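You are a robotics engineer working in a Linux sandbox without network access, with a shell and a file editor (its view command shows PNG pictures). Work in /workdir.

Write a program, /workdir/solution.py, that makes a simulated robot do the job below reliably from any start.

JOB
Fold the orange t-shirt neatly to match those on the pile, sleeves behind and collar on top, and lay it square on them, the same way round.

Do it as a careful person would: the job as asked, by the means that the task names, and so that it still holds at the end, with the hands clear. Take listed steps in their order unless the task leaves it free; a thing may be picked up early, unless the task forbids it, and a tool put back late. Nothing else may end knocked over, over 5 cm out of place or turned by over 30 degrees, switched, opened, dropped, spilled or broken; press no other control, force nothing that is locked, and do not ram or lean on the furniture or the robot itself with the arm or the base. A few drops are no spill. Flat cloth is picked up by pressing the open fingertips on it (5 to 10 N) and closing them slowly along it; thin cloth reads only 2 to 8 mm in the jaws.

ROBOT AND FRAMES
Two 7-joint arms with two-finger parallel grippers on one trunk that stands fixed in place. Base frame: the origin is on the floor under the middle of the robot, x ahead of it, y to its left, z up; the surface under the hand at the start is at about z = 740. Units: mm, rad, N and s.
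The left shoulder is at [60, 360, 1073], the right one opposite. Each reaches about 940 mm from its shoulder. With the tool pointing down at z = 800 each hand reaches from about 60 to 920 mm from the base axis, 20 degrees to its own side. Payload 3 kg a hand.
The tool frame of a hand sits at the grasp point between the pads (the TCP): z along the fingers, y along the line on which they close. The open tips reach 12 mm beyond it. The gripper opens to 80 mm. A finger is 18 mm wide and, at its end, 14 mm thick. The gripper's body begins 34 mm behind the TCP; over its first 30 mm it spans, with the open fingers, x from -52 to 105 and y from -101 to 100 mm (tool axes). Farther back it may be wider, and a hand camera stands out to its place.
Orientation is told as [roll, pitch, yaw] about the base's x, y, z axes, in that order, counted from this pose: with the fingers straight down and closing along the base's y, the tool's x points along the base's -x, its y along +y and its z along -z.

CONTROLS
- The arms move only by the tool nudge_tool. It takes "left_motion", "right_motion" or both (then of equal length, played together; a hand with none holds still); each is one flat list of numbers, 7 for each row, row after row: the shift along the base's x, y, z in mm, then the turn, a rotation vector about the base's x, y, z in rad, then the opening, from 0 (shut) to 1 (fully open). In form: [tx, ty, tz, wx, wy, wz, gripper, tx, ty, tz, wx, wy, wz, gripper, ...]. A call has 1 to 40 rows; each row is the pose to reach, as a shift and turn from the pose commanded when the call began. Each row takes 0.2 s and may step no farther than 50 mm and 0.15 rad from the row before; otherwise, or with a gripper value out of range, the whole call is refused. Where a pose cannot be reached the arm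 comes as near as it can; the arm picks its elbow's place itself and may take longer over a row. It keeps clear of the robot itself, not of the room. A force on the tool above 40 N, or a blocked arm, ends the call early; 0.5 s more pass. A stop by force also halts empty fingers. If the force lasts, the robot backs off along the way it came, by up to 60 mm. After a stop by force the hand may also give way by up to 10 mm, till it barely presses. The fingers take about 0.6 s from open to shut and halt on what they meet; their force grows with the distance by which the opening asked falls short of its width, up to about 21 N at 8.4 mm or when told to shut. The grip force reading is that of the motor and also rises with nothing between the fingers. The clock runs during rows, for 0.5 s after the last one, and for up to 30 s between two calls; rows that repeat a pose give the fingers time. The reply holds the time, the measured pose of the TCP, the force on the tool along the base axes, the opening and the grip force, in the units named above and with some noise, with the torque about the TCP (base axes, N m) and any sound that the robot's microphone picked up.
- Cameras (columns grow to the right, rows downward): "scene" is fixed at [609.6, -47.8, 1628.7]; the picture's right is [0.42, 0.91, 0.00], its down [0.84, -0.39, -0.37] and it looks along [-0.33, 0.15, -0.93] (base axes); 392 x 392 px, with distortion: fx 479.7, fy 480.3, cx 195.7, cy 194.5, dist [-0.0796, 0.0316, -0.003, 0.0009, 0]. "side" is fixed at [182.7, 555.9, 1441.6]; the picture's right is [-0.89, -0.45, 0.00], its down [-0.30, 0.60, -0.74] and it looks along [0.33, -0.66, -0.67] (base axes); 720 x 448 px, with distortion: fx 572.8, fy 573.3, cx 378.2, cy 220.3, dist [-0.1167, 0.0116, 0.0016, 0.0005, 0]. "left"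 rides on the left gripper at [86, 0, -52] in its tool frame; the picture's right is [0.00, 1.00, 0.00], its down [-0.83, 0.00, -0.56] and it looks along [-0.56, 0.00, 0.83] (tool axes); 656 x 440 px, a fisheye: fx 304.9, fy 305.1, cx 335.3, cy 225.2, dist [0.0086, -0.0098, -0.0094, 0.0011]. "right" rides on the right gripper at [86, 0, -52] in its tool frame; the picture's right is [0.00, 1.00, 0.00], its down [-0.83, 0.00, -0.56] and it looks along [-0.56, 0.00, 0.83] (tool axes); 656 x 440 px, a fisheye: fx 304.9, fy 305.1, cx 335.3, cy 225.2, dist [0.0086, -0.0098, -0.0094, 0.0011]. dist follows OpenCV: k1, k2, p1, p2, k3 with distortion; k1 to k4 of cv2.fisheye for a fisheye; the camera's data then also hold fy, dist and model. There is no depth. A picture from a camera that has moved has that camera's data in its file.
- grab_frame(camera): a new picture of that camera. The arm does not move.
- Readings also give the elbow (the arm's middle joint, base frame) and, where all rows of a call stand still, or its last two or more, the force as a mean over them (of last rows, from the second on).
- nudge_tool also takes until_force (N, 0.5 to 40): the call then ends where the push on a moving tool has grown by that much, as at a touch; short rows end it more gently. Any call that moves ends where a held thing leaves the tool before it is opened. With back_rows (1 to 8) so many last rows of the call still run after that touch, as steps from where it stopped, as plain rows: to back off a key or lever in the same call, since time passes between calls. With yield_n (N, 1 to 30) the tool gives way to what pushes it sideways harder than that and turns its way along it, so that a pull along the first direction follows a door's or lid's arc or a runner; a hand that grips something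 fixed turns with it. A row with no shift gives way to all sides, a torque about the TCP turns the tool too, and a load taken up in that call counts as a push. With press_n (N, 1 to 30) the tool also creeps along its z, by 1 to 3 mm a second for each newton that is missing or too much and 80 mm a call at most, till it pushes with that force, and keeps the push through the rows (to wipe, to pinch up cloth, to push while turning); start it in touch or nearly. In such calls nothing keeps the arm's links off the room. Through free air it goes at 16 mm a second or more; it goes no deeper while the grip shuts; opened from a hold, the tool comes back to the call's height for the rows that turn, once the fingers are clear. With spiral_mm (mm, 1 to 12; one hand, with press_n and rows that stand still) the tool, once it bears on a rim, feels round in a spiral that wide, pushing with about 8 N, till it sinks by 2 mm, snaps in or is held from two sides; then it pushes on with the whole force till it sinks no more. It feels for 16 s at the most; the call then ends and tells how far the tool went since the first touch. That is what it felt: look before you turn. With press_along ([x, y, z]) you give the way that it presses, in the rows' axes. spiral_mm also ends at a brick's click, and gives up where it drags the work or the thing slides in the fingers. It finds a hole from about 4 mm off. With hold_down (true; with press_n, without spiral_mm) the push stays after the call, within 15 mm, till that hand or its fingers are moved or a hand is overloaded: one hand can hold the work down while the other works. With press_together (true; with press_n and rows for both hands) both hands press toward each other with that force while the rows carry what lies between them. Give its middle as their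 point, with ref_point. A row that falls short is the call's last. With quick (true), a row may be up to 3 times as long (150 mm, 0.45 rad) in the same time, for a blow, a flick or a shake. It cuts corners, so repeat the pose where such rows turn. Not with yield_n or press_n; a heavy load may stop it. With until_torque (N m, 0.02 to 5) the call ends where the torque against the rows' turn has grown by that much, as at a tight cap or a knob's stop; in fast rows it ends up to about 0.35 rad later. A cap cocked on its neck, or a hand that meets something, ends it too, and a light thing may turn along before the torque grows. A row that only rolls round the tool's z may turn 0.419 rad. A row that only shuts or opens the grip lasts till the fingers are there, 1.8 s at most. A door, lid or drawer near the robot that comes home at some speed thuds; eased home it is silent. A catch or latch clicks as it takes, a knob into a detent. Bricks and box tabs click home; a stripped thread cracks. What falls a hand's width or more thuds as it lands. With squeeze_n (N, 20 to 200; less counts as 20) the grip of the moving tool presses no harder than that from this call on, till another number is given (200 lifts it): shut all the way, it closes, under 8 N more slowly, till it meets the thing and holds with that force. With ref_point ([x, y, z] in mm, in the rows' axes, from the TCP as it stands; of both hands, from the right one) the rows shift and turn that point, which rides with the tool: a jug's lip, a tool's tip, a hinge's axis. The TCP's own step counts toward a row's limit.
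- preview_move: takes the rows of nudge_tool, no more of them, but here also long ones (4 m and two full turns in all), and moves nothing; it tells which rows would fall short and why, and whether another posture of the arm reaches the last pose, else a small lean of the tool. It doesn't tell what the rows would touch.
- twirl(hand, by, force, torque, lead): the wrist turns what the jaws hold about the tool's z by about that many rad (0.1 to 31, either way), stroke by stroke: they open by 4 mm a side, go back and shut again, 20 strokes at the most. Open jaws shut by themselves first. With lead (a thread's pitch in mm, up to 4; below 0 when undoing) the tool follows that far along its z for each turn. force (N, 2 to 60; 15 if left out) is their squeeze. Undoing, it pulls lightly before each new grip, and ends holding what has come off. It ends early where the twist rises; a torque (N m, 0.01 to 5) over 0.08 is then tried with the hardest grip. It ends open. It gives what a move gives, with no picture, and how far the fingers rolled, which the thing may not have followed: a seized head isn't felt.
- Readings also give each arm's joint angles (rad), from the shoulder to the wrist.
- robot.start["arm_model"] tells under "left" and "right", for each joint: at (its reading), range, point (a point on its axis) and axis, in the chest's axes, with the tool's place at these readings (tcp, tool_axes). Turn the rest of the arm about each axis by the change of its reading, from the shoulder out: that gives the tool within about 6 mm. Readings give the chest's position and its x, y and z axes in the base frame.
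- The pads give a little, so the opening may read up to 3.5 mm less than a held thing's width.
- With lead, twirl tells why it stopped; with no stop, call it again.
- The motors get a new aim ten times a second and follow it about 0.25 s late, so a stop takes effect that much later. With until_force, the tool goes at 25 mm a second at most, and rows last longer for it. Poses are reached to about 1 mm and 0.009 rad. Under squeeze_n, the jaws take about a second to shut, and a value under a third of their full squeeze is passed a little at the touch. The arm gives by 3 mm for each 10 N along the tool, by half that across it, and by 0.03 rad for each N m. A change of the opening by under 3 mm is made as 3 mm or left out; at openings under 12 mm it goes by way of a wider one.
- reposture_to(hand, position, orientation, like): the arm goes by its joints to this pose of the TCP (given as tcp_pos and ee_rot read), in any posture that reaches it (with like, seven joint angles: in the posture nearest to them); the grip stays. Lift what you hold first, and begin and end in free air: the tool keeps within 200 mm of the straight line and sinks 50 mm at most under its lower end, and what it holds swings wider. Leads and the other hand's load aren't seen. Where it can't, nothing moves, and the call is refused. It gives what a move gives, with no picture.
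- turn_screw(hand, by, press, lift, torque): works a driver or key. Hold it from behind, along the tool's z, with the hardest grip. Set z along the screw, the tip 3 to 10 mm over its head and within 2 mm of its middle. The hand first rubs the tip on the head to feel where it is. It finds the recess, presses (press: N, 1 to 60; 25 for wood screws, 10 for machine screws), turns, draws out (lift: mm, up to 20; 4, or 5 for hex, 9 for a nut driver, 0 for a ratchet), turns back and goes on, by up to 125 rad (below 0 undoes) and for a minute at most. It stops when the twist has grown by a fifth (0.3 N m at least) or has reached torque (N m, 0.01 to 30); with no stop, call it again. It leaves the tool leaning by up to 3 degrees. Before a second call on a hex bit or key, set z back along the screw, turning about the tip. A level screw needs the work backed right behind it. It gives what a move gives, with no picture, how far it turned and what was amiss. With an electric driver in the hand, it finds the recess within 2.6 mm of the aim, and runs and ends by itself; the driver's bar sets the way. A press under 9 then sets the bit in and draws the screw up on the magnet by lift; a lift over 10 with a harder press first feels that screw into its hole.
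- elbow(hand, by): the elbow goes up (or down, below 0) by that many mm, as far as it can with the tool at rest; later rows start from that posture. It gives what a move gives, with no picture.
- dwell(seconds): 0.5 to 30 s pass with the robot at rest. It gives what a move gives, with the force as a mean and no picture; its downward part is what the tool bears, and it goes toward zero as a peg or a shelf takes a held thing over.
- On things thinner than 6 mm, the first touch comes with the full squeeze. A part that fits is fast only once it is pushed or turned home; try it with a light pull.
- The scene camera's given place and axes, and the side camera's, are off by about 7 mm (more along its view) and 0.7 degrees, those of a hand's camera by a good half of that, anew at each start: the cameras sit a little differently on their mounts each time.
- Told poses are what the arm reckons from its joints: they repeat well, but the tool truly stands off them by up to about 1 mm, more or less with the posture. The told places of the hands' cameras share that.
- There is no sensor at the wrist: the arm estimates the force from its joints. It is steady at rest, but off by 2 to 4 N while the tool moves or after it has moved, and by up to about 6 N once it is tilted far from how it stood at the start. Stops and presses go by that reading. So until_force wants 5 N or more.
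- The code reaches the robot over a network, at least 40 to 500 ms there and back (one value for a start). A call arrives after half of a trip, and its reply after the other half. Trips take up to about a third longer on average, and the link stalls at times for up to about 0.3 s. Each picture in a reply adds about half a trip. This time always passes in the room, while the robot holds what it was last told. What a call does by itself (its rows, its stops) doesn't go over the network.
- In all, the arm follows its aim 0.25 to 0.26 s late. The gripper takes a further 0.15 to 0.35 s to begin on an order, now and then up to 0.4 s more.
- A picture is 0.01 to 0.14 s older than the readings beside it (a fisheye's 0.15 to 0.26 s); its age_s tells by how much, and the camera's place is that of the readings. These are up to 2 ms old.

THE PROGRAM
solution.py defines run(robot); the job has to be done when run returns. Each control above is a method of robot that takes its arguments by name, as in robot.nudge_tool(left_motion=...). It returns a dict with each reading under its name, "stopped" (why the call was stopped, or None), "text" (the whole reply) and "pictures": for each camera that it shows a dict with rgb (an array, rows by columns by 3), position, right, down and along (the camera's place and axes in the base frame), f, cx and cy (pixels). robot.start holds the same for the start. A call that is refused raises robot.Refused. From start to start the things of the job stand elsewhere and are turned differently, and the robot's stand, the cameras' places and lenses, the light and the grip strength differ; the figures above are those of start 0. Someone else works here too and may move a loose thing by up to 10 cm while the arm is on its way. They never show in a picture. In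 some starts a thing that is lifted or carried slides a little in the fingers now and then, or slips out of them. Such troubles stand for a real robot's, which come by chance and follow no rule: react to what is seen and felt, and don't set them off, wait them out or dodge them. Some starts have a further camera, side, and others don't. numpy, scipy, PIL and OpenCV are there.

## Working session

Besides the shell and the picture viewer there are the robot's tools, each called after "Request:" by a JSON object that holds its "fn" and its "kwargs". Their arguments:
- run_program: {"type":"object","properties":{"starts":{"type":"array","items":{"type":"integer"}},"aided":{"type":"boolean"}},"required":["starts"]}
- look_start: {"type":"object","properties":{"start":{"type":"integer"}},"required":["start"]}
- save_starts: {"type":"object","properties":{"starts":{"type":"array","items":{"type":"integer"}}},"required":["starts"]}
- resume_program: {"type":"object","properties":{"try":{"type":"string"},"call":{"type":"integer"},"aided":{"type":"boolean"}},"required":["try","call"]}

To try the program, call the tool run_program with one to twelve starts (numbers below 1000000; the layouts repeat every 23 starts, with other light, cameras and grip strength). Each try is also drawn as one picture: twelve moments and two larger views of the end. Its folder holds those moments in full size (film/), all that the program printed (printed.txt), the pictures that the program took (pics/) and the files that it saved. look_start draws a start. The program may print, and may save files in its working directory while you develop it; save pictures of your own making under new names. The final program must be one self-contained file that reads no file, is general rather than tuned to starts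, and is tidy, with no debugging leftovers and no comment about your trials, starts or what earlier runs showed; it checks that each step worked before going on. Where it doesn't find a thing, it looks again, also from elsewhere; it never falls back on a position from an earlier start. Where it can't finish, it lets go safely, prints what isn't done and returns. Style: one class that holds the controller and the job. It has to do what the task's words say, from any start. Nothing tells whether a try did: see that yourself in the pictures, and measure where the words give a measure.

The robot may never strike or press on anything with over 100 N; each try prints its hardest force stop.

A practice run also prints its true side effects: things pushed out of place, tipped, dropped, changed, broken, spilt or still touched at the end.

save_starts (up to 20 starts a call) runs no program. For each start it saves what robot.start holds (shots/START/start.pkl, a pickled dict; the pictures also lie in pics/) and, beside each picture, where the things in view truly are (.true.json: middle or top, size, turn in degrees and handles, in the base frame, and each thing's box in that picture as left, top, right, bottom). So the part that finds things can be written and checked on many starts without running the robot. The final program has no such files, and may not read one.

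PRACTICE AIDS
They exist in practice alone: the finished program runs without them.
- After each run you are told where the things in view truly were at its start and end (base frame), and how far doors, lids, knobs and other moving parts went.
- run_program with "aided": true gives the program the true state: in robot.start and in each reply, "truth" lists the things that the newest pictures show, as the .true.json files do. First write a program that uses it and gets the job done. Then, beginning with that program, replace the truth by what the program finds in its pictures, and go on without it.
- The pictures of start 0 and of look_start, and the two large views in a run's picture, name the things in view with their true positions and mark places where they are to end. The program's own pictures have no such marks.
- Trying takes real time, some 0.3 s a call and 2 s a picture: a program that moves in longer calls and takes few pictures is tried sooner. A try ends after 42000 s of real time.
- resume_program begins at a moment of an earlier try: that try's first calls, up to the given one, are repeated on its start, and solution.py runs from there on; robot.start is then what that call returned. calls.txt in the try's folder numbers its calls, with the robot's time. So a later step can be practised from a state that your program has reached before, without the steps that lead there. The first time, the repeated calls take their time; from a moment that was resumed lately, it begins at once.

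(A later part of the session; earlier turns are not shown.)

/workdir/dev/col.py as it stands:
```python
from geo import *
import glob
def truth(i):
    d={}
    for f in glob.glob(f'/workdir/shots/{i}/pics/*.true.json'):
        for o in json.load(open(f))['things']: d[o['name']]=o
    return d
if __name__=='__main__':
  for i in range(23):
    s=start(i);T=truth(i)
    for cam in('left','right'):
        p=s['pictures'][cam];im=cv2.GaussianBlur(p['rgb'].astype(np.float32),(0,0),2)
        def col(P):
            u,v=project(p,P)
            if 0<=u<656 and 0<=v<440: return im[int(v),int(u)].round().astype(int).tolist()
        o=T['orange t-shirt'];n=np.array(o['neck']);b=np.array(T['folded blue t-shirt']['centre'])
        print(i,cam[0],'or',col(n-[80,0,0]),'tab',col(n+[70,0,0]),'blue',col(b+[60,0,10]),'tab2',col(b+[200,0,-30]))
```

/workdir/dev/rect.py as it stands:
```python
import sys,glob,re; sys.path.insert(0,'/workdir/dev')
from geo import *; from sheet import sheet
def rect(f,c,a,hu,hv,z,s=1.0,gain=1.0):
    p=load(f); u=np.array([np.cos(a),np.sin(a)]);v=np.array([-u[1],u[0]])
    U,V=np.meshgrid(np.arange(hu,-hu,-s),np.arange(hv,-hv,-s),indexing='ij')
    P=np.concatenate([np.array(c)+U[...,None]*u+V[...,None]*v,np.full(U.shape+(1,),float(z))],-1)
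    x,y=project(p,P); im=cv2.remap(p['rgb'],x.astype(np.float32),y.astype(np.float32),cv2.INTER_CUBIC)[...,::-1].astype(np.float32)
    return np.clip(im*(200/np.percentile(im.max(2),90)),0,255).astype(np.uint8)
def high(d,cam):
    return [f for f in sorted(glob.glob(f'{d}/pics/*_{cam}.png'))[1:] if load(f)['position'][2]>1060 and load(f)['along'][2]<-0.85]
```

```bash
cd /workdir; ls runs | tail -30; cat dev/dbg2.py; for s in 124 125; do echo == $s; cut -c1-260 runs/012_start$s/log.txt; cat runs/012_start$s/printed.txt | head; done
```

```text
010_start19
010_start21
010_start22
010_start3
010_start6
010_start8
011_start0
011_start1
011_start11
011_start12
011_start17
011_start18
011_start19
011_start21
011_start22
011_start3
011_start6
011_start8
012_start117
012_start119
012_start120
012_start122
012_start124
012_start125
012_start128
012_start129
012_start130
012_start131
012_start135
012_start137

import time as _time, traceback as _tb
_LOG = open('log.txt', 'w', buffering=1)
def log(*a): print(*a, file=_LOG)
class Log:
    def __init__(s, r): s._r = r; s.start = r.start; s.Refused = r.Refused; s.t0 = _time.time(); s.n = 0; s.truth = r.start.get('truth')
    def __getattr__(s, name):
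        f = getattr(s._r, name)
        def g(**kw):
            s.n += 1
            try: L = f(**kw)
            except s.Refused as e: log('#%d' % s.n, name, 'REFUSED', e); raise
            if L.get('truth'): s.truth = L['truth']
            if name in ('nudge_tool', 'reposture_to'):
                hs = [h for h in HANDS if h + '_motion' in kw or kw.get('hand') == h]
                log('#%d t=%.1f real=%.0f rows=%s' % (s.n, L['time'], _time.time() - s.t0, len(kw[hs[0] + '_motion']) // 7 if name[0] == 'n' else 'REPOSTURE'), L['stopped'] or '',
                      *['| %s %s r%s Fz%.1f w%.1f g%.0f j%s' % (h[0], L[h + '_tcp_pos'], np.degrees(L[h + '_ee_rot']).round().astype(int).tolist(), L[h + '_wrist_force'][2], L[h + '_grip_width'], L[h + '_grip_force'], np.round(L[h + '_joint angles'], 1).tolist()) for h in hs])
                extra = [l for l in L['text'].split('\n') if not l.startswith(('time:', 'left_', 'right_', 'chest', 'left joints', 'right joints'))]
                if extra: log('   TEXT', extra)
            elif name == 'preview_move':
                if 'short' in L['text']: log('#%d' % s.n, 'preview', L['text'][:200].replace('\n', ' '))
            else: log('#%d' % s.n, name, kw if name == 'grab_frame' else '')
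            return L
        return g
def desc(o):
    return None if o is None else {k: ({a: b.round(1).tolist() for a, b in v.items()} if isinstance(v, dict) else np.round(np.degrees(v) if k in ('angle', 'skew') else v, 3 if k == 'scale' else 1).tolist()) for k, v in vars(o).items() if k not in ('u', 'v', 'world', 'local', 'outline', 'half', 'middle')}
def tr(robot):
    for t in robot.truth or []: log('   TRUTH', {k: v for k, v in t.items() if k != 'box'})
class Job(ShirtFolder):
    def recognise(s, *a):
        r = super().recognise(*a); log('   survey', desc(r)); tr(s.robot); return r
    def drift(s, hand, *a, **k):
        r = super().drift(hand, *a, **k); log('   drift', hand, None if r is None else r.round(1)); return r
    def close_on(s, grips):
        super().close_on(grips); log('   pinched', *grips, *['MISSED ' + h for h in grips if not s.holds(h)])
    def let_go(s, *a): log('   laid'); super().let_go(*a)
    def release(s, *a): log('   laid'); super().release(*a)
    def clear_hands(s): log('   TROUBLE', _tb.format_exc().strip().split('\n')[-1]); super().clear_hands()
    def measure(s, colour, *a):
        r = super().measure(colour, *a); log('pile' if colour is blue else 'done', desc(r))
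        if colour is orange:
            tr(s.robot); s.shirt = r; T = s.target()
            log('   RESULT off %.0f origin %s turn %.1f size %.0f x %.0f taper %.0f collar %.0f jut %.0f' % (s.offset(), T.local(r.origin).round(), np.degrees(wrapped(r.angle - T.angle, -np.pi)), r.length, r.width, r.taper, r.collar, r.jut))
        return r
    def leading_edge(s):
        r = super().leading_edge(); log('   edge', s.shirt.local(r[0]).round(), 'offset %.0f' % s.offset()); return r
    def way_to_pile(s, *a):
        r = super().way_to_pile(*a); log('   way', len(r), r[np.linspace(0, len(r) - 1, 6).astype(int)].round(1).tolist()); return r
def run(robot):
    try: Job(Log(robot)).work()
    except Exception as e:
        log(_tb.format_exc()); print('CRASH', repr(e)[:150])
== 124
#2 t=2.0 real=8 rows=5  | l [511.6, 91.9, 1139.0] r[0, 10, 0] Fz0.9 w80.1 g0 j[0.3, -0.0, 0.2, 1.9, 0.1, 1.4, 0.5] | r [621.2, -426.3, 1042.3] r[0, 19, 0] Fz0.4 w80.1 g0 j[-0.1, 0.3, -0.0, 1.7, -0.0, 1.5, -0.1]
#3 grab_frame {'camera': 'left'}
   survey {'origin': [358.3, -12.2], 'angle': 16.4, 'scale': 0.983, 'creases': {}, 'misfit': 1.6, 'jut': 2.8, 'stage': 0}
#4 grab_frame {'camera': 'right'}
pile {'origin': [450.8, -415.1], 'angle': -1.6, 'length': 215.6, 'width': 174.7, 'taper': 14.5, 'ragged': 1.2, 'collar': -3.2, 'jut': 1.5}
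#6 t=6.5 real=28 rows=17  | l [596.9, 301.5, 807.2] r[-4, 0, 48] Fz1.5 w33.8 g0 j[0.1, 0.4, -0.0, 2.3, 0.1, 0.4, 0.8] | r [334.7, 143.3, 806.7] r[-4, 0, 16] Fz0.0 w34.0 g0 j[0.8, 0.5, 0.3, 2.1, -0.4, 0.6, 1.1]
#7 grab_frame {'camera': 'right'}
   drift right [0.8 2.9]
#8 grab_frame {'camera': 'left'}
   drift left [3.3 3.1]
#10 t=8.3 real=47 rows=3  | l [600.3, 304.9, 758.0] r[-4, 0, 48] Fz0.3 w33.8 g0 j[0.1, 0.6, -0.0, 2.2, 0.2, 0.3, 0.8] | r [336.2, 145.1, 757.7] r[-4, 0, 16] Fz-0.1 w34.0 g0 j[0.8, 0.7, 0.3, 2.0, -0.4, 0.5, 1.1]
#11 t=16.3 real=315 rows=26  | l [611.5, 294.5, 753.9] r[-4, 0, 47] Fz7.9 w3.6 g33 j[0.1, 0.6, -0.0, 2.2, 0.2, 0.3, 0.8] | r [339.9, 133.3, 754.5] r[-4, 0, 17] Fz8.2 w4.2 g23 j[0.8, 0.7, 0.3, 2.1, -0.4, 0.5, 1.1]
#12 t=17.9 real=375 rows=5  | l [611.3, 294.3, 759.3] r[-4, 0, 47] Fz1.0 w3.6 g33 j[0.1, 0.6, -0.0, 2.2, 0.2, 0.3, 0.8] | r [340.4, 130.8, 758.9] r[-4, 0, 17] Fz-0.9 w4.2 g23 j[0.8, 0.6, 0.3, 2.1, -0.4, 0.5, 1.1]
   pinched right left
#13 t=21.1 real=491 rows=13  | l [682.4, 57.8, 763.9] r[5, 3, -14] Fz1.4 w3.2 g33 j[0.4, 0.9, 0.1, 1.5, -0.2, 0.8, 0.3] | r [364.9, 47.3, 762.5] r[6, 0, 16] Fz-0.1 w4.2 g23 j[0.5, 0.5, 0.3, 2.4, -0.3, 0.2, 0.8]
   laid
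#14 t=26.7 real=644 rows=1  | l [682.4, 58.6, 762.9] r[5, 3, -15] Fz1.3 w26.4 g0 j[0.4, 0.9, 0.1, 1.5, -0.2, 0.8, 0.3] | r [365.0, 47.5, 762.5] r[6, 0, 16] Fz-0.4 w26.4 g0 j[0.5, 0.5, 0.3, 2.3, -0.3, 0.2, 0.8]
#15 t=28.7 real=686 rows=7  | l [670.2, 15.7, 817.7] r[5, 3, -14] Fz0.0 w26.4 g0 j[0.4, 0.8, 0.1, 1.5, -0.2, 0.9, 0.4] | r [377.9, 4.3, 817.1] r[6, 0, 16] Fz-1.5 w26.4 g0 j[0.3, 0.3, 0.5, 2.5, -0.2, 0.3, 0.7]
#17 t=32.7 real=697 rows=16  | l [520.2, 63.7, 1136.1] r[0, 10, 0] Fz0.7 w80.1 g0 j[0.4, 0.1, 0.2, 1.8, 0.1, 1.4, 0.5] | r [591.3, -268.7, 976.5] r[0, 0, 0] Fz-0.7 w79.9 g0 j[-0.2, 0.1, 0.3, 2.2, -0.0, 0.8, 0.2]
#18 grab_frame {'camera': 'left'}
   survey {'origin': [353.6, -7.1], 'angle': 16.4, 'scale': 0.983, 'creases': {1: [92.0, 86.7]}, 'misfit': 2.5, 'jut': 1.8, 'stage': 1}
#20 t=36.7 real=709 rows=15  | l [418.5, -149.8, 804.7] r[4, 0, 17] Fz1.0 w33.5 g0 j[0.7, 0.7, 0.2, 1.9, -0.2, 0.7, 1.4] | r [724.6, -143.7, 803.4] r[4, 0, -15] Fz0.2 w33.8 g0 j[0.1, 0.8, 0.3, 1.6, -0.2, 0.7, 0.7]
#21 grab_frame {'camera': 'left'}
   drift left [ 1.5 -3.7]
#22 grab_frame {'camera': 'right'}
   drift right [ 7.9 -4.1]
#24 t=38.5 real=724 rows=3  | l [419.9, -153.4, 755.3] r[4, 0, 17] Fz2.1 w33.5 g0 j[0.8, 0.8, 0.2, 1.8, -0.3, 0.7, 1.4] | r [732.7, -148.1, 754.9] r[4, 0, -15] Fz1.2 w33.8 g0 j[0.1, 0.9, 0.2, 1.5, -0.2, 0.7, 0.7]
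#25 t=52.1 real=1143 rows=26  | l [415.7, -141.2, 754.1] r[4, 0, 17] Fz7.5 w3.1 g33 j[0.8, 0.7, 0.2, 1.9, -0.3, 0.6, 1.4] | r [738.0, -133.6, 754.6] r[4, 0, -15] Fz6.8 w4.6 g5 j[0.1, 1.0, 0.2, 1.5, -0.2, 0.7, 0.7]
#26 t=53.7 real=1191 rows=5  | l [415.3, -138.6, 757.4] r[4, 0, 17] Fz0.3 w3.1 g33 j[0.8, 0.7, 0.2, 1.9, -0.3, 0.6, 1.4] | r [736.5, -133.6, 758.2] r[4, 0, -15] Fz-0.4 w4.6 g5 j[0.1, 1.0, 0.2, 1.5, -0.2, 0.7, 0.7]
#27 dwell 
#28 dwell 
   pinched left right
#29 t=60.0 real=1374 rows=13  | l [391.9, -55.6, 766.6] r[-5, 0, 16] Fz1.4 w3.1 g33 j[0.6, 0.5, 0.2, 2.3, -0.3, 0.2, 1.3] | r [666.4, 104.2, 767.9] r[-5, 3, 48] Fz-0.4 w4.2 g4 j[0.5, 1.2, 0.3, 1.0, -0.5, 1.1, 0.0]
   laid
#30 t=65.6 real=1535 rows=1  | l [391.8, -56.0, 765.6] r[-5, 0, 16] Fz1.4 w26.0 g0 j[0.6, 0.5, 0.2, 2.3, -0.3, 0.2, 1.3] | r [666.3, 104.1, 767.7] r[-5, 3, 48] Fz-0.3 w26.4 g0 j[0.5, 1.2, 0.3, 1.0, -0.5, 1.1, 0.0]
#31 t=69.0 real=1633 rows=7  | l [379.1, -12.8, 790.8] r[-5, 0, 16] Fz0.6 w26.0 g0 j[1.7, 0.6, -0.7, 2.4, 1.1, 0.5, 0.4] | r [633.7, 134.4, 795.6] r[-5, 3, 48] Fz-0.3 w26.4 g0 j[0.5, 1.1, 0.4, 1.1, -0.5, 1.1, 0.1]
   TEXT ['left hand out of reach, approached as far as the arm can: row 6 (row 6: the arm would meet the other arm; short by 3.0 mm and 0.0 rad)']
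   TROUBLE RuntimeError: a hand fell short of its place
#32 t=70.2 real=1636 rows=1  | l [379.0, -13.1, 790.7] r[-5, 0, 16] Fz0.6 w40.0 g0 j[1.7, 0.6, -0.7, 2.4, 1.1, 0.5, 0.4]
#33 t=71.0 real=1639 rows=4  | l [379.0, -13.1, 790.7] r[-5, 0, 16] Fz0.6 w40.0 g0 j[1.7, 0.6, -0.7, 2.4, 1.1, 0.5, 0.4]
   TEXT ['left hand out of reach, approached as far as the arm can: row 1 (row 1: the arm would meet the other arm; short by 24.0 mm and 0.0 rad)']
   TROUBLE RuntimeError: a hand fell short of its place
#34 t=71.8 real=1641 rows=1  | l [379.0, -13.1, 790.7] r[-5, 0, 16] Fz0.6 w40.0 g0 j[1.7, 0.6, -0.7, 2.4, 1.1, 0.5, 0.4]
#35 t=72.7 real=1644 rows=4  | l [379.0, -13.1, 790.7] r[-5, 0, 16] Fz0.6 w40.0 g0 j[1.7, 0.6, -0.7, 2.4, 1.1, 0.5, 0.4]
   TEXT ['left hand out of reach, approached as far as the arm can: row 1 (row 1: the arm would meet the other arm; short by 24.0 mm and 0.0 rad)']
Not done: the shirt is not folded, nor laid on the pile: a hand fell short of its place.
== 125
#2 t=2.9 real=9 rows=7  | l [432.4, 78.1, 1138.6] r[0, 10, 0] Fz0.6 w79.9 g0 j[0.3, -0.2, 0.3, 2.1, 0.2, 1.4, 0.5] | r [511.3, -386.3, 1042.4] r[0, 19, 0] Fz-0.2 w79.9 g0 j[-0.0, -0.1, -0.0, 2.2, -0.0, 1.4, -0.0]
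#3 grab_frame {'camera': 'left'}
   survey {'origin': [283.9, 59.6], 'angle': -5.5, 'scale': 0.985, 'creases': {}, 'misfit': 1.6, 'jut': 3.1, 'stage': 0}
#4 grab_frame {'camera': 'right'}
#5 t=5.6 real=23 rows=2  | r [448.8, -373.5, 1042.5] r[0, 19, 0] Fz-0.1 w79.9 g0 j[-0.0, -0.2, 0.0, 2.4, -0.0, 1.3, -0.0]
#6 grab_frame {'camera': 'right'}
pile {'origin': [324.3, -363.2], 'angle': -5.3, 'length': 225.0, 'width': 183.7, 'taper': 14.3, 'ragged': 1.4, 'collar': -1.8, 'jut': 1.9}
#8 t=12.6 real=48 rows=24  | l [623.5, 261.7, 807.3] r[-4, 0, 25] Fz0.6 w33.6 g0 j[0.1, 0.5, 0.1, 2.2, 0.1, 0.4, 0.5] | r [320.8, 213.2, 806.9] r[-4, 0, -6] Fz0.9 w33.6 g0 j[0.8, 0.7, 0.4, 1.8, -0.4, 0.8, 1.5]
#9 grab_frame {'camera': 'right'}
   drift right [-4.7 -0.1]
#10 grab_frame {'camera': 'left'}
   drift left [0.9 5. ]
#12 t=16.0 real=68 rows=3  | l [624.3, 266.7, 757.8] r[-4, 0, 26] Fz1.0 w33.6 g0 j[0.1, 0.6, 0.1, 2.1, 0.1, 0.4, 0.5] | r [315.8, 212.7, 758.1] r[-4, 0, -6] Fz0.6 w33.6 g0 j[0.8, 0.8, 0.4, 1.8, -0.4, 0.7, 1.5]
#13 t=19.1 real=151 rows=26 stopped in row 10 (left hand): the held thing left the tool; the commanded pose is now the measured one | l [626.3, 265.2, 753.9] r[-3, 0, 26] Fz2.1 w20.2 g0 j[0.1, 0.6, 0.0, 2.1, 0.1, 0.4, 0.5] | r [316.0, 211.7, 754.6] r[-4, 0, -6
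   TEXT ['stopped in row 10 (left hand): the held thing left the tool; the commanded pose is now the measured one']
#14 t=22.1 real=250 rows=5 stopped in row 4 (right hand): the held thing left the tool; the commanded pose is now the measured one | l [627.0, 264.9, 754.4] r[-4, 0, 26] Fz1.6 w4.1 g22 j[0.1, 0.6, 0.0, 2.1, 0.1, 0.4, 0.5] | r [315.9, 212.5, 754.9] r[-4, 0, -6]
   TEXT ['stopped in row 4 (right hand): the held thing left the tool; the commanded pose is now the measured one']
#15 t=24.4 real=324 rows=5  | l [627.9, 264.3, 753.8] r[-4, 0, 26] Fz9.9 w4.1 g22 j[0.1, 0.6, 0.0, 2.1, 0.1, 0.4, 0.5] | r [316.1, 213.0, 754.4] r[-4, 0, -6] Fz7.9 w4.3 g22 j[0.8, 0.8, 0.3, 1.8, -0.4, 0.7, 1.5]
#16 t=26.3 real=383 rows=5  | l [627.2, 264.3, 758.7] r[-4, 0, 26] Fz-0.6 w3.8 g22 j[0.1, 0.6, 0.0, 2.1, 0.1, 0.4, 0.5] | r [316.0, 211.9, 759.0] r[-4, 0, -6] Fz-1.0 w4.3 g22 j[0.8, 0.8, 0.4, 1.8, -0.4, 0.7, 1.5]
   pinched right left
#17 t=30.1 real=515 rows=14  | l [609.0, 15.4, 763.5] r[5, 3, -36] Fz1.0 w3.6 g22 j[0.4, 0.8, 0.2, 1.7, -0.3, 0.7, 0.2] | r [306.8, 119.5, 762.7] r[6, 0, -6] Fz2.3 w4.3 g22 j[0.7, 0.6, 0.3, 2.3, -0.5, 0.3, 1.5]
   laid
#18 t=31.5 real=556 rows=1  | l [608.8, 15.7, 762.0] r[5, 3, -36] Fz0.9 w25.7 g0 j[0.4, 0.8, 0.2, 1.7, -0.3, 0.7, 0.2] | r [307.1, 119.7, 762.6] r[6, 0, -6] Fz0.6 w26.2 g0 j[0.7, 0.6, 0.3, 2.3, -0.5, 0.3, 1.5]
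#19 t=33.9 real=606 rows=7  | l [581.3, -19.1, 817.1] r[5, 3, -36] Fz-0.2 w25.7 g0 j[0.5, 0.7, 0.2, 1.8, -0.3, 0.8, 0.2] | r [302.9, 74.3, 817.8] r[6, 0, -6] Fz0.1 w26.2 g0 j[0.5, 0.4, 0.4, 2.4, -0.4, 0.3, 1.4]
#20 preview right hand would fall short: row 5, 6, 7, 8, 9 (row 5: the arm would meet the other arm; short by 47.0 mm and 0.0 rad; another posture of the arm reaches the last pose)
#21 preview right hand would fall short: row 4 (row 4: the arm would meet the other arm; short by 39.0 mm and 0.0 rad; another posture of the arm reaches the last pose)
#22 preview left hand would fall short: row 5, 6 (row 5: the arm would meet the other arm; short by 5.0 mm and 0.0 rad; another posture of the arm reaches the last pose) right hand would fall short: row 6 (row 6:
#24 t=39.2 real=625 rows=17 stopped in row 7 (right hand): the force on the tool passed its limit at 43 N (the readings are from after the stop); the commanded pose is now the measured one | l [525.1, 10.8, 837.3] r[4, 6, -21] Fz0.0 w79.9 g0 j[-0.2, 0.8, 1.0, 
   TEXT ['stops so far: 1, the hardest at 43 N', 'stopped in row 7 (right hand): the force on the tool passed its limit at 43 N (the readings are from after the stop); the commanded pose is now the measured one']
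   TROUBLE RuntimeError: stopped in row 7 (right hand): the force on the tool passed its limit at 43 N (the readings are from after the stop); the commanded pose is now the measured one
#25 t=40.5 real=629 rows=1  | l [525.4, 10.7, 837.3] r[4, 6, -21] Fz-0.4 w79.9 g0 j[-0.2, 0.8, 1.0, 2.0, -0.8, 1.0, 0.8]
   TEXT ['stops so far: 1, the hardest at 43 N']
#26 t=41.8 real=633 rows=2  | l [525.0, 10.8, 879.9] r[4, 6, -21] Fz-0.6 w79.9 g0 j[-0.3, 0.7, 1.0, 2.0, -0.8, 1.0, 0.8]
   TEXT ['stops so far: 1, the hardest at 43 N']
#27 t=43.0 real=635 rows=1  | r [425.8, -82.6, 834.9] r[3, -1, -2] Fz-0.2 w79.7 g0 j[0.0, 0.2, 0.6, 2.6, -0.3, 0.3, 0.8]
   TEXT ['stops so far: 1, the hardest at 43 N']
#28 t=44.3 real=639 rows=2  | r [425.9, -82.4, 879.1] r[3, -1, -2] Fz-0.5 w79.7 g0 j[-0.0, 0.1, 0.7, 2.6, -0.1, 0.4, 0.7]
   TEXT ['stops so far: 1, the hardest at 43 N']
Not done: the shirt is not folded, nor laid on the pile: stopped in row 7 (right hand): the force on the tool passed its limit at 43 N (the readings are from after the stop); the commanded pose is now the measured one.
```

```bash
cd /workdir; cat dev/contact.py; cat dev/mock.py; cat dev/final2.py
```

```text
import sys,re,ast,glob; sys.path.insert(0,'/workdir/dev')
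import numpy as np, core, core_r4
from core import *
def D(l): return ast.literal_eval(re.search(r'\{.*\}',l)[0])
def pos(L,i):
    while not re.match(r'#\d+ t=',L[i]) or '| r' not in L[i]: i-=1
    return np.array(ast.literal_eval(re.search(r'\| r (\[[^\]]*\])',L[i])[1])[:2])
def F(d): 
    f=frame(d['origin'],np.radians(d['angle']),length=d['length'],width=d['width'],taper=d['taper']);f.middle=f.world([d['length']/2,0]);return f
def case(d):
    L=open(d+'/log.txt').read().split('\n')
    I=[k for k,l in enumerate(L) if 'survey' in l and "'stage': 3" in l]
    if not I: return None
    b=F(D(L[I[0]]));p=F(D([l for l in L[I[0]:] if l.startswith('pile')][0]))
    i=[k for k,l in enumerate(L) if 'pinched' in l and k>I[0]][0];j=[k for k,l in enumerate(L) if 'laid' in l and k>i][0]
    return b,p,pos(L,i),pos(L,j),L
def first_contact(track,p,turn):
    """track rows x,y,turn so far; the bundle as a rigid box behind the hand"""
    P=np.array([[0,-92],[214,-92],[214,92],[0,92.]])
    edge=np.vstack([np.column_stack([np.full(38,-27),np.linspace(-22,165,38)]),np.column_stack([np.linspace(-27,195,45),np.full(45,-22)])])
    for x,y,t in track:
        E=p.local(frame([x,y],p.angle-turn+t).world(edge));inside=polygon_distance(E,P)<0
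        if inside.any():
            k=np.flatnonzero(inside);k=k[len(k)//2]
            return 'hand %s lag %3.0f  contact on bundle %s at pile %s'%(p.local([x,y]).round(),np.degrees(t-turn),edge[k].round(),E[k].round())
if __name__=='__main__':
  for d in sorted(glob.glob('runs/011_start*'))+sorted(glob.glob('runs/012_start*')):
    c=case(d)
    if not c: continue
    b,p,held,end,L=c;turn=wrapped(p.angle-b.angle,-1.5*np.pi);first=b.angle+np.pi+0.61
    tr=tow_track(held-14*heading(b.angle+np.pi+0.76),end,first+turn*np.linspace(0,1,25),max(820,p.world([p.length,0])[0]+210))
    tr[:,2]-=first
    print(d[5:].ljust(13),'pile ang %4.0f'%np.degrees(p.angle),first_contact(tr,p,turn),'maxx %.0f'%tr[:,0].max(),'r %.0f'%np.linalg.norm(tr[:,:2]-[60,-360],axis=1).max())
"""Kinematic stand-in for the robot, only to catch coding errors."""
import sys,numpy as np,cv2,pickle,time
sys.path.insert(0,'/workdir/dev')
from geo import project,start
from col import truth
from scipy.spatial.transform import Rotation as Rot
DOWN=np.diag([-1.,1,-1])
half=np.array([[0, 166.5], [267, 165], [251, 204], [343, 260], [399, 164],[440, 63], [449, 53.5], [437.5, 28.5], [434.5, 0]])
T=np.vstack([half,half[-2::-1]*[1,-1]])
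def clip(P,p,n):
    out=[]
    for a,b in zip(P,np.roll(P,-1,0)):
        da,db=(a-p)@n,(b-p)@n
        if da<=0: out.append(a)
        if da*db<0: out.append(a+(b-a)*da/(da-db))
    return np.array(out)
def R2(a): return np.array([[np.cos(a),np.sin(a)],[-np.sin(a),np.cos(a)]])
class Refused(Exception): pass
class Mock:
    Refused=Refused
    def __init__(s,i,events=None):
        s.s=start(i);t=truth(i);o=t['orange t-shirt'];k=np.array(o['own_corners'])[:,:2]
        O=(k[0]+k[1])/2;ax=np.array(o['neck'][:2])-O
        s.polys=[T@R2(np.arctan2(ax[1],ax[0]))+O];s.z=742
        F=clip(clip(clip(T,np.array([0,94.5]),np.array([0,1])),np.array([0,-94.5]),np.array([0,-1])),np.array([220,0]),np.array([-1,0]))-[334.5,0]
        s.pile=[(F@R2(np.radians(t[n]['yaw']+90))+t[n]['centre'][:2],t[n]['centre'][2]+3,c) for n,c in(('folded green t-shirt',(30,60,30)),('folded blue t-shirt',(35,48,66)))]
        s.P={h:np.array(s.s[h+'_tcp_pos']) for h in('left','right')};s.R={h:Rot.from_euler('xyz',s.s[h+'_ee_rot']) for h in s.P}
        s.w={h:79.9 for h in s.P};s.t=0;s.held={};s.n=0;s.events=events or {};s.cpu=time.process_time();s.cputot=0
        s.start=s.read();s.start['pictures']=s.s['pictures'];s.gap=[]
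    def read(s,stopped=None):
        d={'time':s.t,'stopped':stopped,'text':'time: 0','pictures':{}}
        for h in s.P:
            d[h+'_tcp_pos']=s.P[h].round(1).tolist();d[h+'_ee_rot']=s.R[h].as_euler('xyz').round(3).tolist();d[h+'_wrist_force']=[0,0,0.]
            d[h+'_grip_width']=max(s.w[h],4. if h in s.held else 0);d[h+'_grip_force']=0;d[h+'_joint angles']=[0.]*7
        s.cpu=time.process_time()
        return d
    def pic(s,h):
        if h not in s.P: return {}
        p=dict(s.s['pictures'][h]);A=s.R[h].as_matrix()@DOWN
        p.update(position=s.P[h]+A@[86.3,0,-52],right=A@[0,1,0],down=A@[-.827,0,-.562],along=A@[-.562,0,.827])
        yy,xx=np.mgrid[0:440,0:656];a=(xx-p['cx'])/p['f'];b=(yy-p['cy'])/p['fy'];td=np.hypot(a,b)+1e-9;t=td.copy();k=p['dist']
        for _ in range(3): t=td/(1+t**2*(k[0]+t**2*(k[1]+t**2*(k[2]+t**2*k[3]))))
        r=(np.sin(t)*a/td)[...,None]*p['right']+(np.sin(t)*b/td)[...,None]*p['down']+np.cos(t)[...,None]*p['along']
        im=np.zeros((440,656,3),np.uint8);im[:]=(140,132,115)
        for P,z,c in s.pile+[(P,s.z,(140,85,35)) for P in s.polys]:
            if len(P)<3: continue
            m=np.zeros((2000,1200),np.uint8);cv2.fillPoly(m,[((P+[0,1000])*8).round().astype(np.int32)],1,shift=3)
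            l=(z-p['position'][2])/np.minimum(r[...,2],-1e-3)
            im[cv2.remap(m,(p['position'][0]+l*r[...,0]).astype(np.float32),(p['position'][1]+l*r[...,1]+1000).astype(np.float32),0)>0]=c
        for sg in(-1,1):
            u,v=project(p,s.P[h]+A@[-4.5,sg*(6.5+s.w[h]/2),6.6]);cv2.ellipse(im,(int(round(u.item())),int(round(v.item()))),(22,31),0,0,360,(45,38,36),-1)
        im[td>1.1]=0;p['rgb']=im;return p
    def tick(s):
        dt=time.process_time()-s.cpu;s.cputot+=dt;s.t+=dt+0.1;s.n+=1
        if s.n in s.events: s.events[s.n](s)
    def grab_frame(s,camera):
        s.tick();p=s.pic(camera);d=s.read();d['pictures']={camera:p};return d
    def preview_move(s,**kw):
        assert all(len(m)<=280 for m in kw.values());s.tick();return {'text':'every row is in reach'}
    def dwell(s,seconds):
        s.tick();s.t+=seconds;return s.read()
    def on(s,xy): return any(len(P)>2 and cv2.pointPolygonTest(P.astype(np.float32),tuple(map(float,xy)),True)>-3 for P in s.polys)
    def nudge_tool(s,left_motion=None,right_motion=None,**kw):
        s.tick();M={h:np.array(m).reshape(-1,7) for h,m in(('left',left_motion),('right',right_motion)) if m is not None}
        n={len(m) for m in M.values()};assert len(n)==1;n=n.pop();assert 1<=n<=40
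        rel={};s.trace=getattr(s,'trace',[])+[(h,s.P[h]+r[:3]) for h,m in M.items() for r in m if h in s.held]
        Q=[s.P[h][:2]+(M[h][:,:2] if h in M else np.zeros((n,2))) for h in s.P];s.gap.append(int(np.linalg.norm(Q[0]-Q[1],axis=1).min()))
        for h,m in M.items():
            z=np.vstack([np.zeros(7),m]);assert np.linalg.norm(np.diff(z[:,:3],axis=0),axis=1).max()<=50,'step'
            r=Rot.from_rotvec(z[:,3:6]);assert (r[1:]*r[:-1].inv()).magnitude().max()<=.15,'turn'
            assert (s.P[h][2]+z[:,2]).min()>750,'table'
            if len(s.held)==2 and h=='left' and s.P[h][2]+z[:,2].max()<775 and np.hypot(*m[-1,:2])>4 and m[:,6].max()==0:
                s.polys=[P+m[-1,:2] for P in s.polys];s.held={k:(a+[*m[-1,:2],0],r_) for k,(a,r_) in s.held.items()}
            P0=s.P[h].copy();s.P[h]=s.P[h]+m[-1,:3];s.R[h]=r[-1]*s.R[h];w=m[-1,6]*79.9
            if w<1 and s.w[h]>1 and s.P[h][2]<(775 if s.z<770 else 815) and s.on(s.P[h][:2]): s.held[h]=(s.P[h].copy(),s.R[h])
            if w>10 and h in s.held: rel[h]=s.held.pop(h)
            s.w[h]=w
        if len(rel)==2:
            mid=[(a[:2]+s.P[h][:2])/2 for h,(a,_) in rel.items()];d=mid[1]-mid[0];nn=np.array([-d[1],d[0]])/np.linalg.norm(d)
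            way=rel['left'][0][:2]-s.P['left'][:2];nn*=np.sign(nn@way)
            if np.linalg.norm(way)>25: s.polys=[clip(P,mid[0]+(22 if s.z==746 else -5)*nn,nn) for P in s.polys];s.z+=2
        elif rel:
            (h,(a,r)),=rel.items()
            if np.linalg.norm(a-s.P[h])>10:
                da=s.R[h].as_euler('xyz')[2]-r.as_euler('xyz')[2]
                s.polys=[(P-a[:2])@R2(da)+P0[:2] for P in s.polys];s.z=790 if s.P[h][2]>790 else s.z;d=P0[:2]-s.P[h][:2];s.polys=[P+16*d/(np.linalg.norm(d)+1e-6) for P in s.polys]
        s.t+=.5+.2*n;return s.read()
if __name__=='__main__':
    ns={};exec(open('/workdir/solution.py').read(),ns)
    for i in map(int,sys.argv[1:]):
        m=Mock(i);ns['run'](m);print('== start',i,'time %.1f cpu %.1f calls %d'%(m.t,m.cputot,m.n),min(m.gap))
"""End pictures of unaided runs, rectified round the pile's place at the start."""
import sys; sys.path.insert(0,'/workdir/dev')
from rect import *; from col import truth
run=sys.argv[1];ims=[];lab=[]
for s in map(int,sys.argv[2:]):
    d=f'runs/{run}_start{s}';b=truth(s%23)['folded blue t-shirt'];a=np.radians(b['yaw']+90);c=np.array(b['centre'][:2])
    F=high(d,'right')
    im=rect(F[-1],c,a,150,130,795,0.8)
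    px=lambda p:(int((130-p[1])/0.8),int((150-p[0])/0.8))
    cv2.rectangle(im,px([114.5,94.5]),px([-114.5,-94.5]),(255,255,0),1)
    ims.append(im);lab.append(f's{s} L{s%23}')
sheet(ims,'/tmp/a.png',4,None,lab)
```

```bash
cd /workdir; for d in runs/012_start*; do echo == $d L$(( ${d##*start} % 23 )); grep -E "RESULT|TROUBLE|MISSED|^pile|'stage': 3|edge|REPOST" $d/log.txt | cut -c1-200; done; python3 dev/contact.py
```

```text
== runs/012_start117 L2
pile {'origin': [312.1, -359.9], 'angle': 2.8, 'length': 213.9, 'width': 174.9, 'taper': 13.7, 'ragged': 1.2, 'collar': 2.6, 'jut': 1.9}
   survey {'origin': [538.9, 120.6], 'angle': 180.4, 'length': 228.0, 'width': 184.4, 'taper': 7.3, 'ragged': 1.4, 'collar': 16.5, 'jut': 5.6, 'stage': 3}
pile {'origin': [312.6, -359.2], 'angle': 2.7, 'length': 213.8, 'width': 174.5, 'taper': 15.0, 'ragged': 1.3, 'collar': 4.1, 'jut': 1.9}
   edge [  4. -86.] offset 662
   RESULT off 17 origin [-14.   0.] turn -1.8 size 224 x 186 taper 17 collar 11 jut 6
== runs/012_start119 L4
pile {'origin': [394.3, -384.3], 'angle': -19.4, 'length': 214.0, 'width': 174.3, 'taper': 14.8, 'ragged': 1.2, 'collar': -1.1, 'jut': 1.5}
#18 t=40.8 real=680 rows=REPOSTURE  | l [415.0, 39.5, 1138.9] r[0, 10, 0] Fz-2.4 w79.9 g0 j[0.7, -0.2, 0.0, 2.1, 0.1, 1.4, 0.7]
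   survey {'origin': [549.0, 43.7], 'angle': 190.3, 'length': 227.1, 'width': 188.6, 'taper': -8.1, 'ragged': 0.8, 'collar': 2.4, 'jut': 2.4, 'stage': 3}
pile {'origin': [394.3, -384.0], 'angle': -19.4, 'length': 213.9, 'width': 174.3, 'taper': 15.1, 'ragged': 1.2, 'collar': -0.5, 'jut': 1.6}
   edge [  3. -92.] offset 631
   TROUBLE RuntimeError: the folded orange shirt could not be measured
== runs/012_start120 L5
pile {'origin': [459.7, -451.9], 'angle': 28.5, 'length': 214.5, 'width': 174.6, 'taper': 15.5, 'ragged': 1.4, 'collar': 1.6, 'jut': 2.0}
   survey {'origin': [541.1, 29.8], 'angle': 194.0, 'length': 227.4, 'width': 186.0, 'taper': -11.5, 'ragged': 1.2, 'collar': -0.5, 'jut': 2.7, 'stage': 3}
pile {'origin': [459.1, -452.0], 'angle': 28.3, 'length': 214.1, 'width': 174.2, 'taper': 16.2, 'ragged': 1.2, 'collar': 0.8, 'jut': 2.0}
   edge [  7. -87.] offset 625
   RESULT off 6 origin [-5. -0.] turn 0.9 size 229 x 187 taper -10 collar -7 jut 2
== runs/012_start122 L7
pile {'origin': [425.2, -421.4], 'angle': 25.4, 'length': 213.2, 'width': 174.0, 'taper': 14.9, 'ragged': 1.3, 'collar': 2.5, 'jut': 1.9}
#19 t=34.5 real=486 rows=REPOSTURE  | l [506.0, 99.1, 1139.2] r[0, 10, 0] Fz-1.0 w79.6 g0 j[0.8, -0.0, -0.3, 1.9, 0.1, 1.4, 0.5]
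#20 t=38.0 real=494 rows=REPOSTURE  | r [589.9, -230.9, 979.9] r[0, 0, 0] Fz-1.6 w79.9 g0 j[0.2, 0.1, 0.0, 2.2, -0.0, 0.8, 0.2]
   survey {'origin': [540.5, 77.0], 'angle': 172.2, 'length': 227.7, 'width': 181.6, 'taper': -2.5, 'ragged': 1.0, 'collar': 9.4, 'jut': 2.1, 'stage': 3}
pile {'origin': [425.2, -421.3], 'angle': 25.4, 'length': 213.4, 'width': 173.6, 'taper': 13.6, 'ragged': 1.6, 'collar': 2.2, 'jut': 2.2}
   edge [  2. -87.] offset 692
   RESULT off 7 origin [-6.  1.] turn 0.5 size 222 x 178 taper -7 collar 5 jut 2
== runs/012_start124 L9
pile {'origin': [450.8, -415.1], 'angle': -1.6, 'length': 215.6, 'width': 174.7, 'taper': 14.5, 'ragged': 1.2, 'collar': -3.2, 'jut': 1.5}
   TROUBLE RuntimeError: a hand fell short of its place
   TROUBLE RuntimeError: a hand fell short of its place
== runs/012_start125 L10
pile {'origin': [324.3, -363.2], 'angle': -5.3, 'length': 225.0, 'width': 183.7, 'taper': 14.3, 'ragged': 1.4, 'collar': -1.8, 'jut': 1.9}
   TROUBLE RuntimeError: stopped in row 7 (right hand): the force on the tool passed its limit at 43 N (the readings are from after the stop); the commanded pose is now the measured one
== runs/012_start128 L13
pile {'origin': [359.4, -401.9], 'angle': -24.4, 'length': 211.6, 'width': 171.8, 'taper': 15.6, 'ragged': 1.2, 'collar': 0.0, 'jut': 1.7}
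#19 t=38.0 real=632 rows=REPOSTURE  | l [423.5, 16.3, 1139.2] r[0, 10, 0] Fz0.9 w80.0 g0 j[0.7, -0.1, 0.0, 2.0, 0.1, 1.4, 0.7]
   survey {'origin': [547.4, -13.1], 'angle': 177.0, 'length': 218.8, 'width': 178.6, 'taper': 6.3, 'ragged': 2.9, 'collar': 17.4, 'jut': 3.7, 'stage': 3}
pile {'origin': [356.7, -402.1], 'angle': -24.3, 'length': 214.4, 'width': 174.3, 'taper': 16.0, 'ragged': 1.3, 'collar': 0.4, 'jut': 1.8}
   edge [  7. -83.] offset 606
   RESULT off 3 origin [-2. -3.] turn 0.6 size 217 x 178 taper 11 collar 9 jut 2
== runs/012_start129 L14
pile {'origin': [306.8, -474.7], 'angle': 6.3, 'length': 214.1, 'width': 173.8, 'taper': 15.8, 'ragged': 1.2, 'collar': 1.6, 'jut': 1.6}
   survey {'origin': [538.2, -28.3], 'angle': 191.5, 'length': 227.3, 'width': 181.5, 'taper': 0.3, 'ragged': 0.7, 'collar': 9.9, 'jut': 3.0, 'stage': 3}
pile {'origin': [306.0, -474.0], 'angle': 6.2, 'length': 213.7, 'width': 173.9, 'taper': 16.0, 'ragged': 1.2, 'collar': 2.5, 'jut': 1.6}
   edge [  1. -87.] offset 599
   RESULT off 24 origin [-17.   6.] turn 3.8 size 226 x 181 taper 13 collar -1 jut 3
#71 t=140.8 real=2976 rows=REPOSTURE  | r [406.3, -461.4, 1042.2] r[0, 19, 0] Fz0.4 w80.0 g0 j[-0.3, -0.3, 0.1, 2.5, -0.1, 1.3, -0.2]
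   edge [135. -90.] offset 24
   RESULT off 30 origin [  5. -27.] turn 14.1 size 225 x 187 taper 18 collar -10 jut 3
   TROUBLE RuntimeError: no edge of the shirt leads toward its place
   RESULT off 32 origin [  5. -29.] turn 14.5 size 224 x 189 taper 18 collar -8 jut 3
   TROUBLE RuntimeError: no edge of the shirt leads toward its place
   RESULT off 32 origin [  5. -29.] turn 14.4 size 224 x 189 taper 17 collar -8 jut 3
   TROUBLE RuntimeError: no edge of the shirt leads toward its place
   RESULT off 32 origin [  5. -29.] turn 14.4 size 224 x 189 taper 17 collar -8 jut 3
   TROUBLE RuntimeError: no edge of the shirt leads toward its place
   RESULT off 33 origin [  5. -29.] turn 14.7 size 224 x 189 taper 18 collar -9 jut 3
   TROUBLE RuntimeError: it lies 33 mm off its place on the pile
== runs/012_start130 L15
pile {'origin': [396.7, -367.2], 'angle': -12.3, 'length': 222.5, 'width': 181.5, 'taper': 16.3, 'ragged': 1.3, 'collar': -1.8, 'jut': 1.6}
#20 t=45.3 real=771 rows=REPOSTURE  | l [457.3, 46.9, 1138.7] r[0, 10, 0] Fz0.5 w79.9 g0 j[0.6, -0.1, -0.0, 2.0, 0.1, 1.4, 0.6]
   survey {'origin': [544.0, 62.6], 'angle': 175.6, 'length': 235.7, 'width': 190.0, 'taper': -11.4, 'ragged': 1.6, 'collar': 6.9, 'jut': 5.1, 'stage': 3}
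pile {'origin': [396.8, -368.2], 'angle': -12.3, 'length': 223.4, 'width': 181.7, 'taper': 16.0, 'ragged': 1.3, 'collar': -0.9, 'jut': 1.6}
   edge [  6. -89.] offset 641
   TROUBLE RuntimeError: the folded orange shirt could not be measured
== runs/012_start131 L16
pile {'origin': [297.2, -425.5], 'angle': 23.4, 'length': 214.5, 'width': 174.5, 'taper': 15.6, 'ragged': 1.2, 'collar': 0.8, 'jut': 1.7}
#20 t=43.8 real=716 rows=REPOSTURE  | l [426.5, 62.4, 1138.6] r[0, 10, 0] Fz-0.7 w80.1 g0 j[0.7, -0.2, -0.1, 2.1, 0.1, 1.4, 0.6]
   survey {'origin': [546.7, 36.1], 'angle': 182.7, 'length': 225.1, 'width': 188.4, 'taper': -10.2, 'ragged': 1.1, 'collar': 11.8, 'jut': 2.6, 'stage': 3}
pile {'origin': [297.2, -425.5], 'angle': 23.2, 'length': 213.9, 'width': 174.6, 'taper': 15.9, 'ragged': 1.3, 'collar': 1.6, 'jut': 1.8}
   edge [  4. -89.] offset 587
   RESULT off 11 origin [-8. -1.] turn 1.5 size 226 x 189 taper -0 collar -4 jut 2
== runs/012_start135 L20
pile {'origin': [269.6, -388.7], 'angle': 4.0, 'length': 215.1, 'width': 174.7, 'taper': 15.9, 'ragged': 1.3, 'collar': 2.2, 'jut': 1.8}
   survey {'origin': [543.7, 39.2], 'angle': 190.0, 'length': 231.9, 'width': 185.7, 'taper': -4.7, 'ragged': 1.7, 'collar': 7.8, 'jut': 3.4, 'stage': 3}
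pile {'origin': [269.2, -388.4], 'angle': 4.1, 'length': 214.6, 'width': 174.6, 'taper': 15.4, 'ragged': 1.2, 'collar': 3.4, 'jut': 1.9}
   edge [  4. -86.] offset 592
   RESULT off 26 origin [-17.  -4.] turn 5.0 size 230 x 186 taper 7 collar -3 jut 4
#71 t=133.9 real=2862 rows=REPOSTURE  | r [376.8, -390.4, 1042.1] r[0, 19, 0] Fz0.0 w79.8 g0 j[-0.3, -0.5, 0.2, 2.6, 0.1, 1.4, -0.2]
   edge [138. -93.] offset 26
   RESULT off 32 origin [ -1. -30.] turn 11.8 size 229 x 190 taper 7 collar -5 jut 3
   edge [81. 96.] offset 32
   RESULT off 15 origin [ 1. -9.] turn 5.8 size 226 x 188 taper 1 collar 2 jut 3
== runs/012_start137 L22
pile {'origin': [459.1, -324.9], 'angle': -9.8, 'length': 212.2, 'width': 173.0, 'taper': 13.7, 'ragged': 1.3, 'collar': 0.1, 'jut': 2.1}
#20 t=34.0 real=557 rows=REPOSTURE  | l [482.3, 165.1, 1138.9] r[0, 10, 0] Fz2.3 w79.9 g0 j[0.3, -0.2, 0.1, 2.1, 0.1, 1.4, 0.4]
#35 t=62.8 real=1086 rows=REPOSTURE  | l [482.7, 205.7, 1138.7] r[0, 10, 0] Fz0.9 w79.7 g0 j[0.2, -0.2, 0.1, 2.1, 0.1, 1.4, 0.3]
   survey {'origin': [542.3, 152.9], 'angle': 177.7, 'length': 233.7, 'width': 179.0, 'taper': -12.6, 'ragged': 1.5, 'collar': 6.3, 'jut': 3.4, 'stage': 3}
pile {'origin': [458.1, -324.5], 'angle': -9.8, 'length': 211.9, 'width': 172.6, 'taper': 13.5, 'ragged': 1.2, 'collar': -0.4, 'jut': 2.1}
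   edge [  2. -87.] offset 663
   RESULT off 8 origin [-8.  7.] turn 0.3 size 225 x 180 taper 6 collar 0 jut 3
011_start0    pile ang   22 hand [239.  74.] lag   0  contact on bundle [-27.   3.] at pile [212.  77.] maxx 771 r 753
011_start1    pile ang   -1 hand [249.  49.] lag  10  contact on bundle [-27.  49.] at pile [214.  92.] maxx 875 r 844
011_start11   pile ang    1 hand [241.  73.] lag   1  contact on bundle [-27.   3.] at pile [214.  76.] maxx 782 r 732
011_start12   pile ang  -28 hand [240.  78.] lag   0  contact on bundle [-27.  -2.] at pile [213.  76.] maxx 812 r 753
011_start17   pile ang   15 hand [240.  79.] lag   0  contact on bundle [-27.  -2.] at pile [213.  77.] maxx 732 r 689
011_start18   pile ang   -1 hand [241.  64.] lag   4  contact on bundle [-27.  13.] at pile [213.  75.] maxx 916 r 864
011_start19   pile ang   33 hand [239.  79.] lag   0  contact on bundle [-27.  -2.] at pile [212.  77.] maxx 787 r 755
011_start21   pile ang    3 hand [240.  79.] lag   0  contact on bundle [-27.  -2.] at pile [213.  77.] maxx 802 r 755
011_start3    pile ang  -11 hand [371.  10.] lag  61  contact on bundle [-27. 165.] at pile [214.  67.] maxx 819 r 761
011_start6    pile ang   13 hand [239.  78.] lag   0  contact on bundle [-27.  -2.] at pile [212.  76.] maxx 748 r 717
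011_start8    pile ang   26 hand [241.  81.] lag   1  contact on bundle [-27.   3.] at pile [214.  84.] maxx 847 r 792
012_start117  pile ang    3 hand [239.  82.] lag   1  contact on bundle [-27.  -2.] at pile [212.  80.] maxx 798 r 753
012_start119  pile ang  -19 hand [370.  10.] lag  61  contact on bundle [-27. 165.] at pile [212.  65.] maxx 815 r 762
012_start120  pile ang   28 hand [237.  77.] lag   0  contact on bundle [-27.  -2.] at pile [210.  75.] maxx 804 r 767
012_start122  pile ang   25 hand [237.  81.] lag   0  contact on bundle [-27.  -2.] at pile [210.  79.] maxx 787 r 755
012_start128  pile ang  -24 hand [241.  69.] lag   3  contact on bundle [-27.  18.] at pile [213.  86.] maxx 815 r 764
012_start129  pile ang    6 hand [238.  81.] lag   1  contact on bundle [-27.  -2.] at pile [211.  79.] maxx 797 r 740
012_start130  pile ang  -12 hand [367.  12.] lag  59  contact on bundle [-27. 165.] at pile [212.  75.] maxx 819 r 761
012_start131  pile ang   23 hand [238.  77.] lag   0  contact on bundle [-27.  -2.] at pile [211.  75.] maxx 717 r 699
012_start135  pile ang    4 hand [240.  83.] lag   1  contact on bundle [-27.  -2.] at pile [213.  81.] maxx 767 r 721
012_start137  pile ang  -10 hand [370.  17.] lag  61  contact on bundle [-27. 165.] at pile [212.  74.] maxx 870 r 827
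```

```bash
cd /workdir; ls runs/012_start124 runs/012_start124/film; cat > /tmp/lay.py <<'E'
import sys; sys.path.insert(0,'/workdir/dev')
from col import truth; import numpy as np
for i in range(23):
    t=truth(i);o=t['orange t-shirt'];k=np.array(o['own_corners'])[:,:2];O=(k[0]+k[1])/2;ax=np.array(o['neck'][:2])-O
    b=t['folded blue t-shirt']
    print(i,'hem',O.round(),'ang %.0f'%np.degrees(np.arctan2(ax[1],ax[0])),'neck',np.round(o['neck'][:2]),'pile',np.round(b['centre'][:2]),'ang %.0f'%((b['yaw']+90+180)%360-180))
print(t.keys())
E
python3 /tmp/lay.py
```

```text
runs/012_start124:
calls.txt
film
film.png
log.txt
pics
printed.txt
solution.py

runs/012_start124/film:
00_0s.png
01_6s.png
02_16s.png
03_27s.png
04_33s.png
05_39s.png
06_39s.png
07_52s.png
08_60s.png
09_66s.png
10_71s.png
11_73s.png
0 hem [268. 116.] ang -2 neck [703. 103.] pile [ 467. -339.] ang 21
1 hem [365.  53.] ang 8 neck [795. 113.] pile [ 568. -337.] ang -2
2 hem [306.  98.] ang 3 neck [740. 121.] pile [ 422. -352.] ang 2
3 hem [324. -36.] ang 9 neck [753.  30.] pile [ 511. -443.] ang -11
4 hem [248.  -2.] ang 9 neck [677.  65.] pile [ 497. -422.] ang -21
5 hem [324. -14.] ang 14 neck [744.  94.] pile [ 556. -402.] ang 27
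6 hem [318. 122.] ang -1 neck [752. 118.] pile [ 399. -344.] ang 12
7 hem [343. 106.] ang -3 neck [777.  85.] pile [ 525. -375.] ang 24
8 hem [338. -87.] ang 5 neck [771. -52.] pile [ 601. -464.] ang 25
9 hem [360. -12.] ang 16 neck [777. 110.] pile [ 559. -418.] ang -2
10 hem [282.  60.] ang -5 neck [715.  19.] pile [ 443. -367.] ang -7
11 hem [269.   1.] ang 9 neck [698.  67.] pile [ 379. -379.] ang 1
12 hem [274.  10.] ang 1 neck [708.  14.] pile [ 402. -403.] ang -29
13 hem [260. -20.] ang 8 neck [690.  39.] pile [ 456. -445.] ang -25
14 hem [275. -83.] ang 12 neck [699.   8.] pile [ 415. -462.] ang 5
15 hem [300.  60.] ang -5 neck [733.  20.] pile [ 515. -392.] ang -14
16 hem [260.  31.] ang 5 neck [692.  69.] pile [ 397. -381.] ang 23
17 hem [323. -58.] ang 19 neck [734.  82.] pile [ 376. -429.] ang 15
18 hem [344. -90.] ang 8 neck [774. -28.] pile [ 605. -445.] ang -2
19 hem [273.  -2.] ang 6 neck [705.  46.] pile [ 529. -427.] ang 32
20 hem [310.  -0.] ang 9 neck [740.  64.] pile [ 379. -380.] ang 3
21 hem [294.  31.] ang 1 neck [728.  35.] pile [ 426. -367.] ang 2
22 hem [321. 166.] ang -3 neck [755. 142.] pile [ 567. -346.] ang -10
dict_keys(['orange t-shirt', 'folded blue t-shirt', 'folded green t-shirt'])
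```

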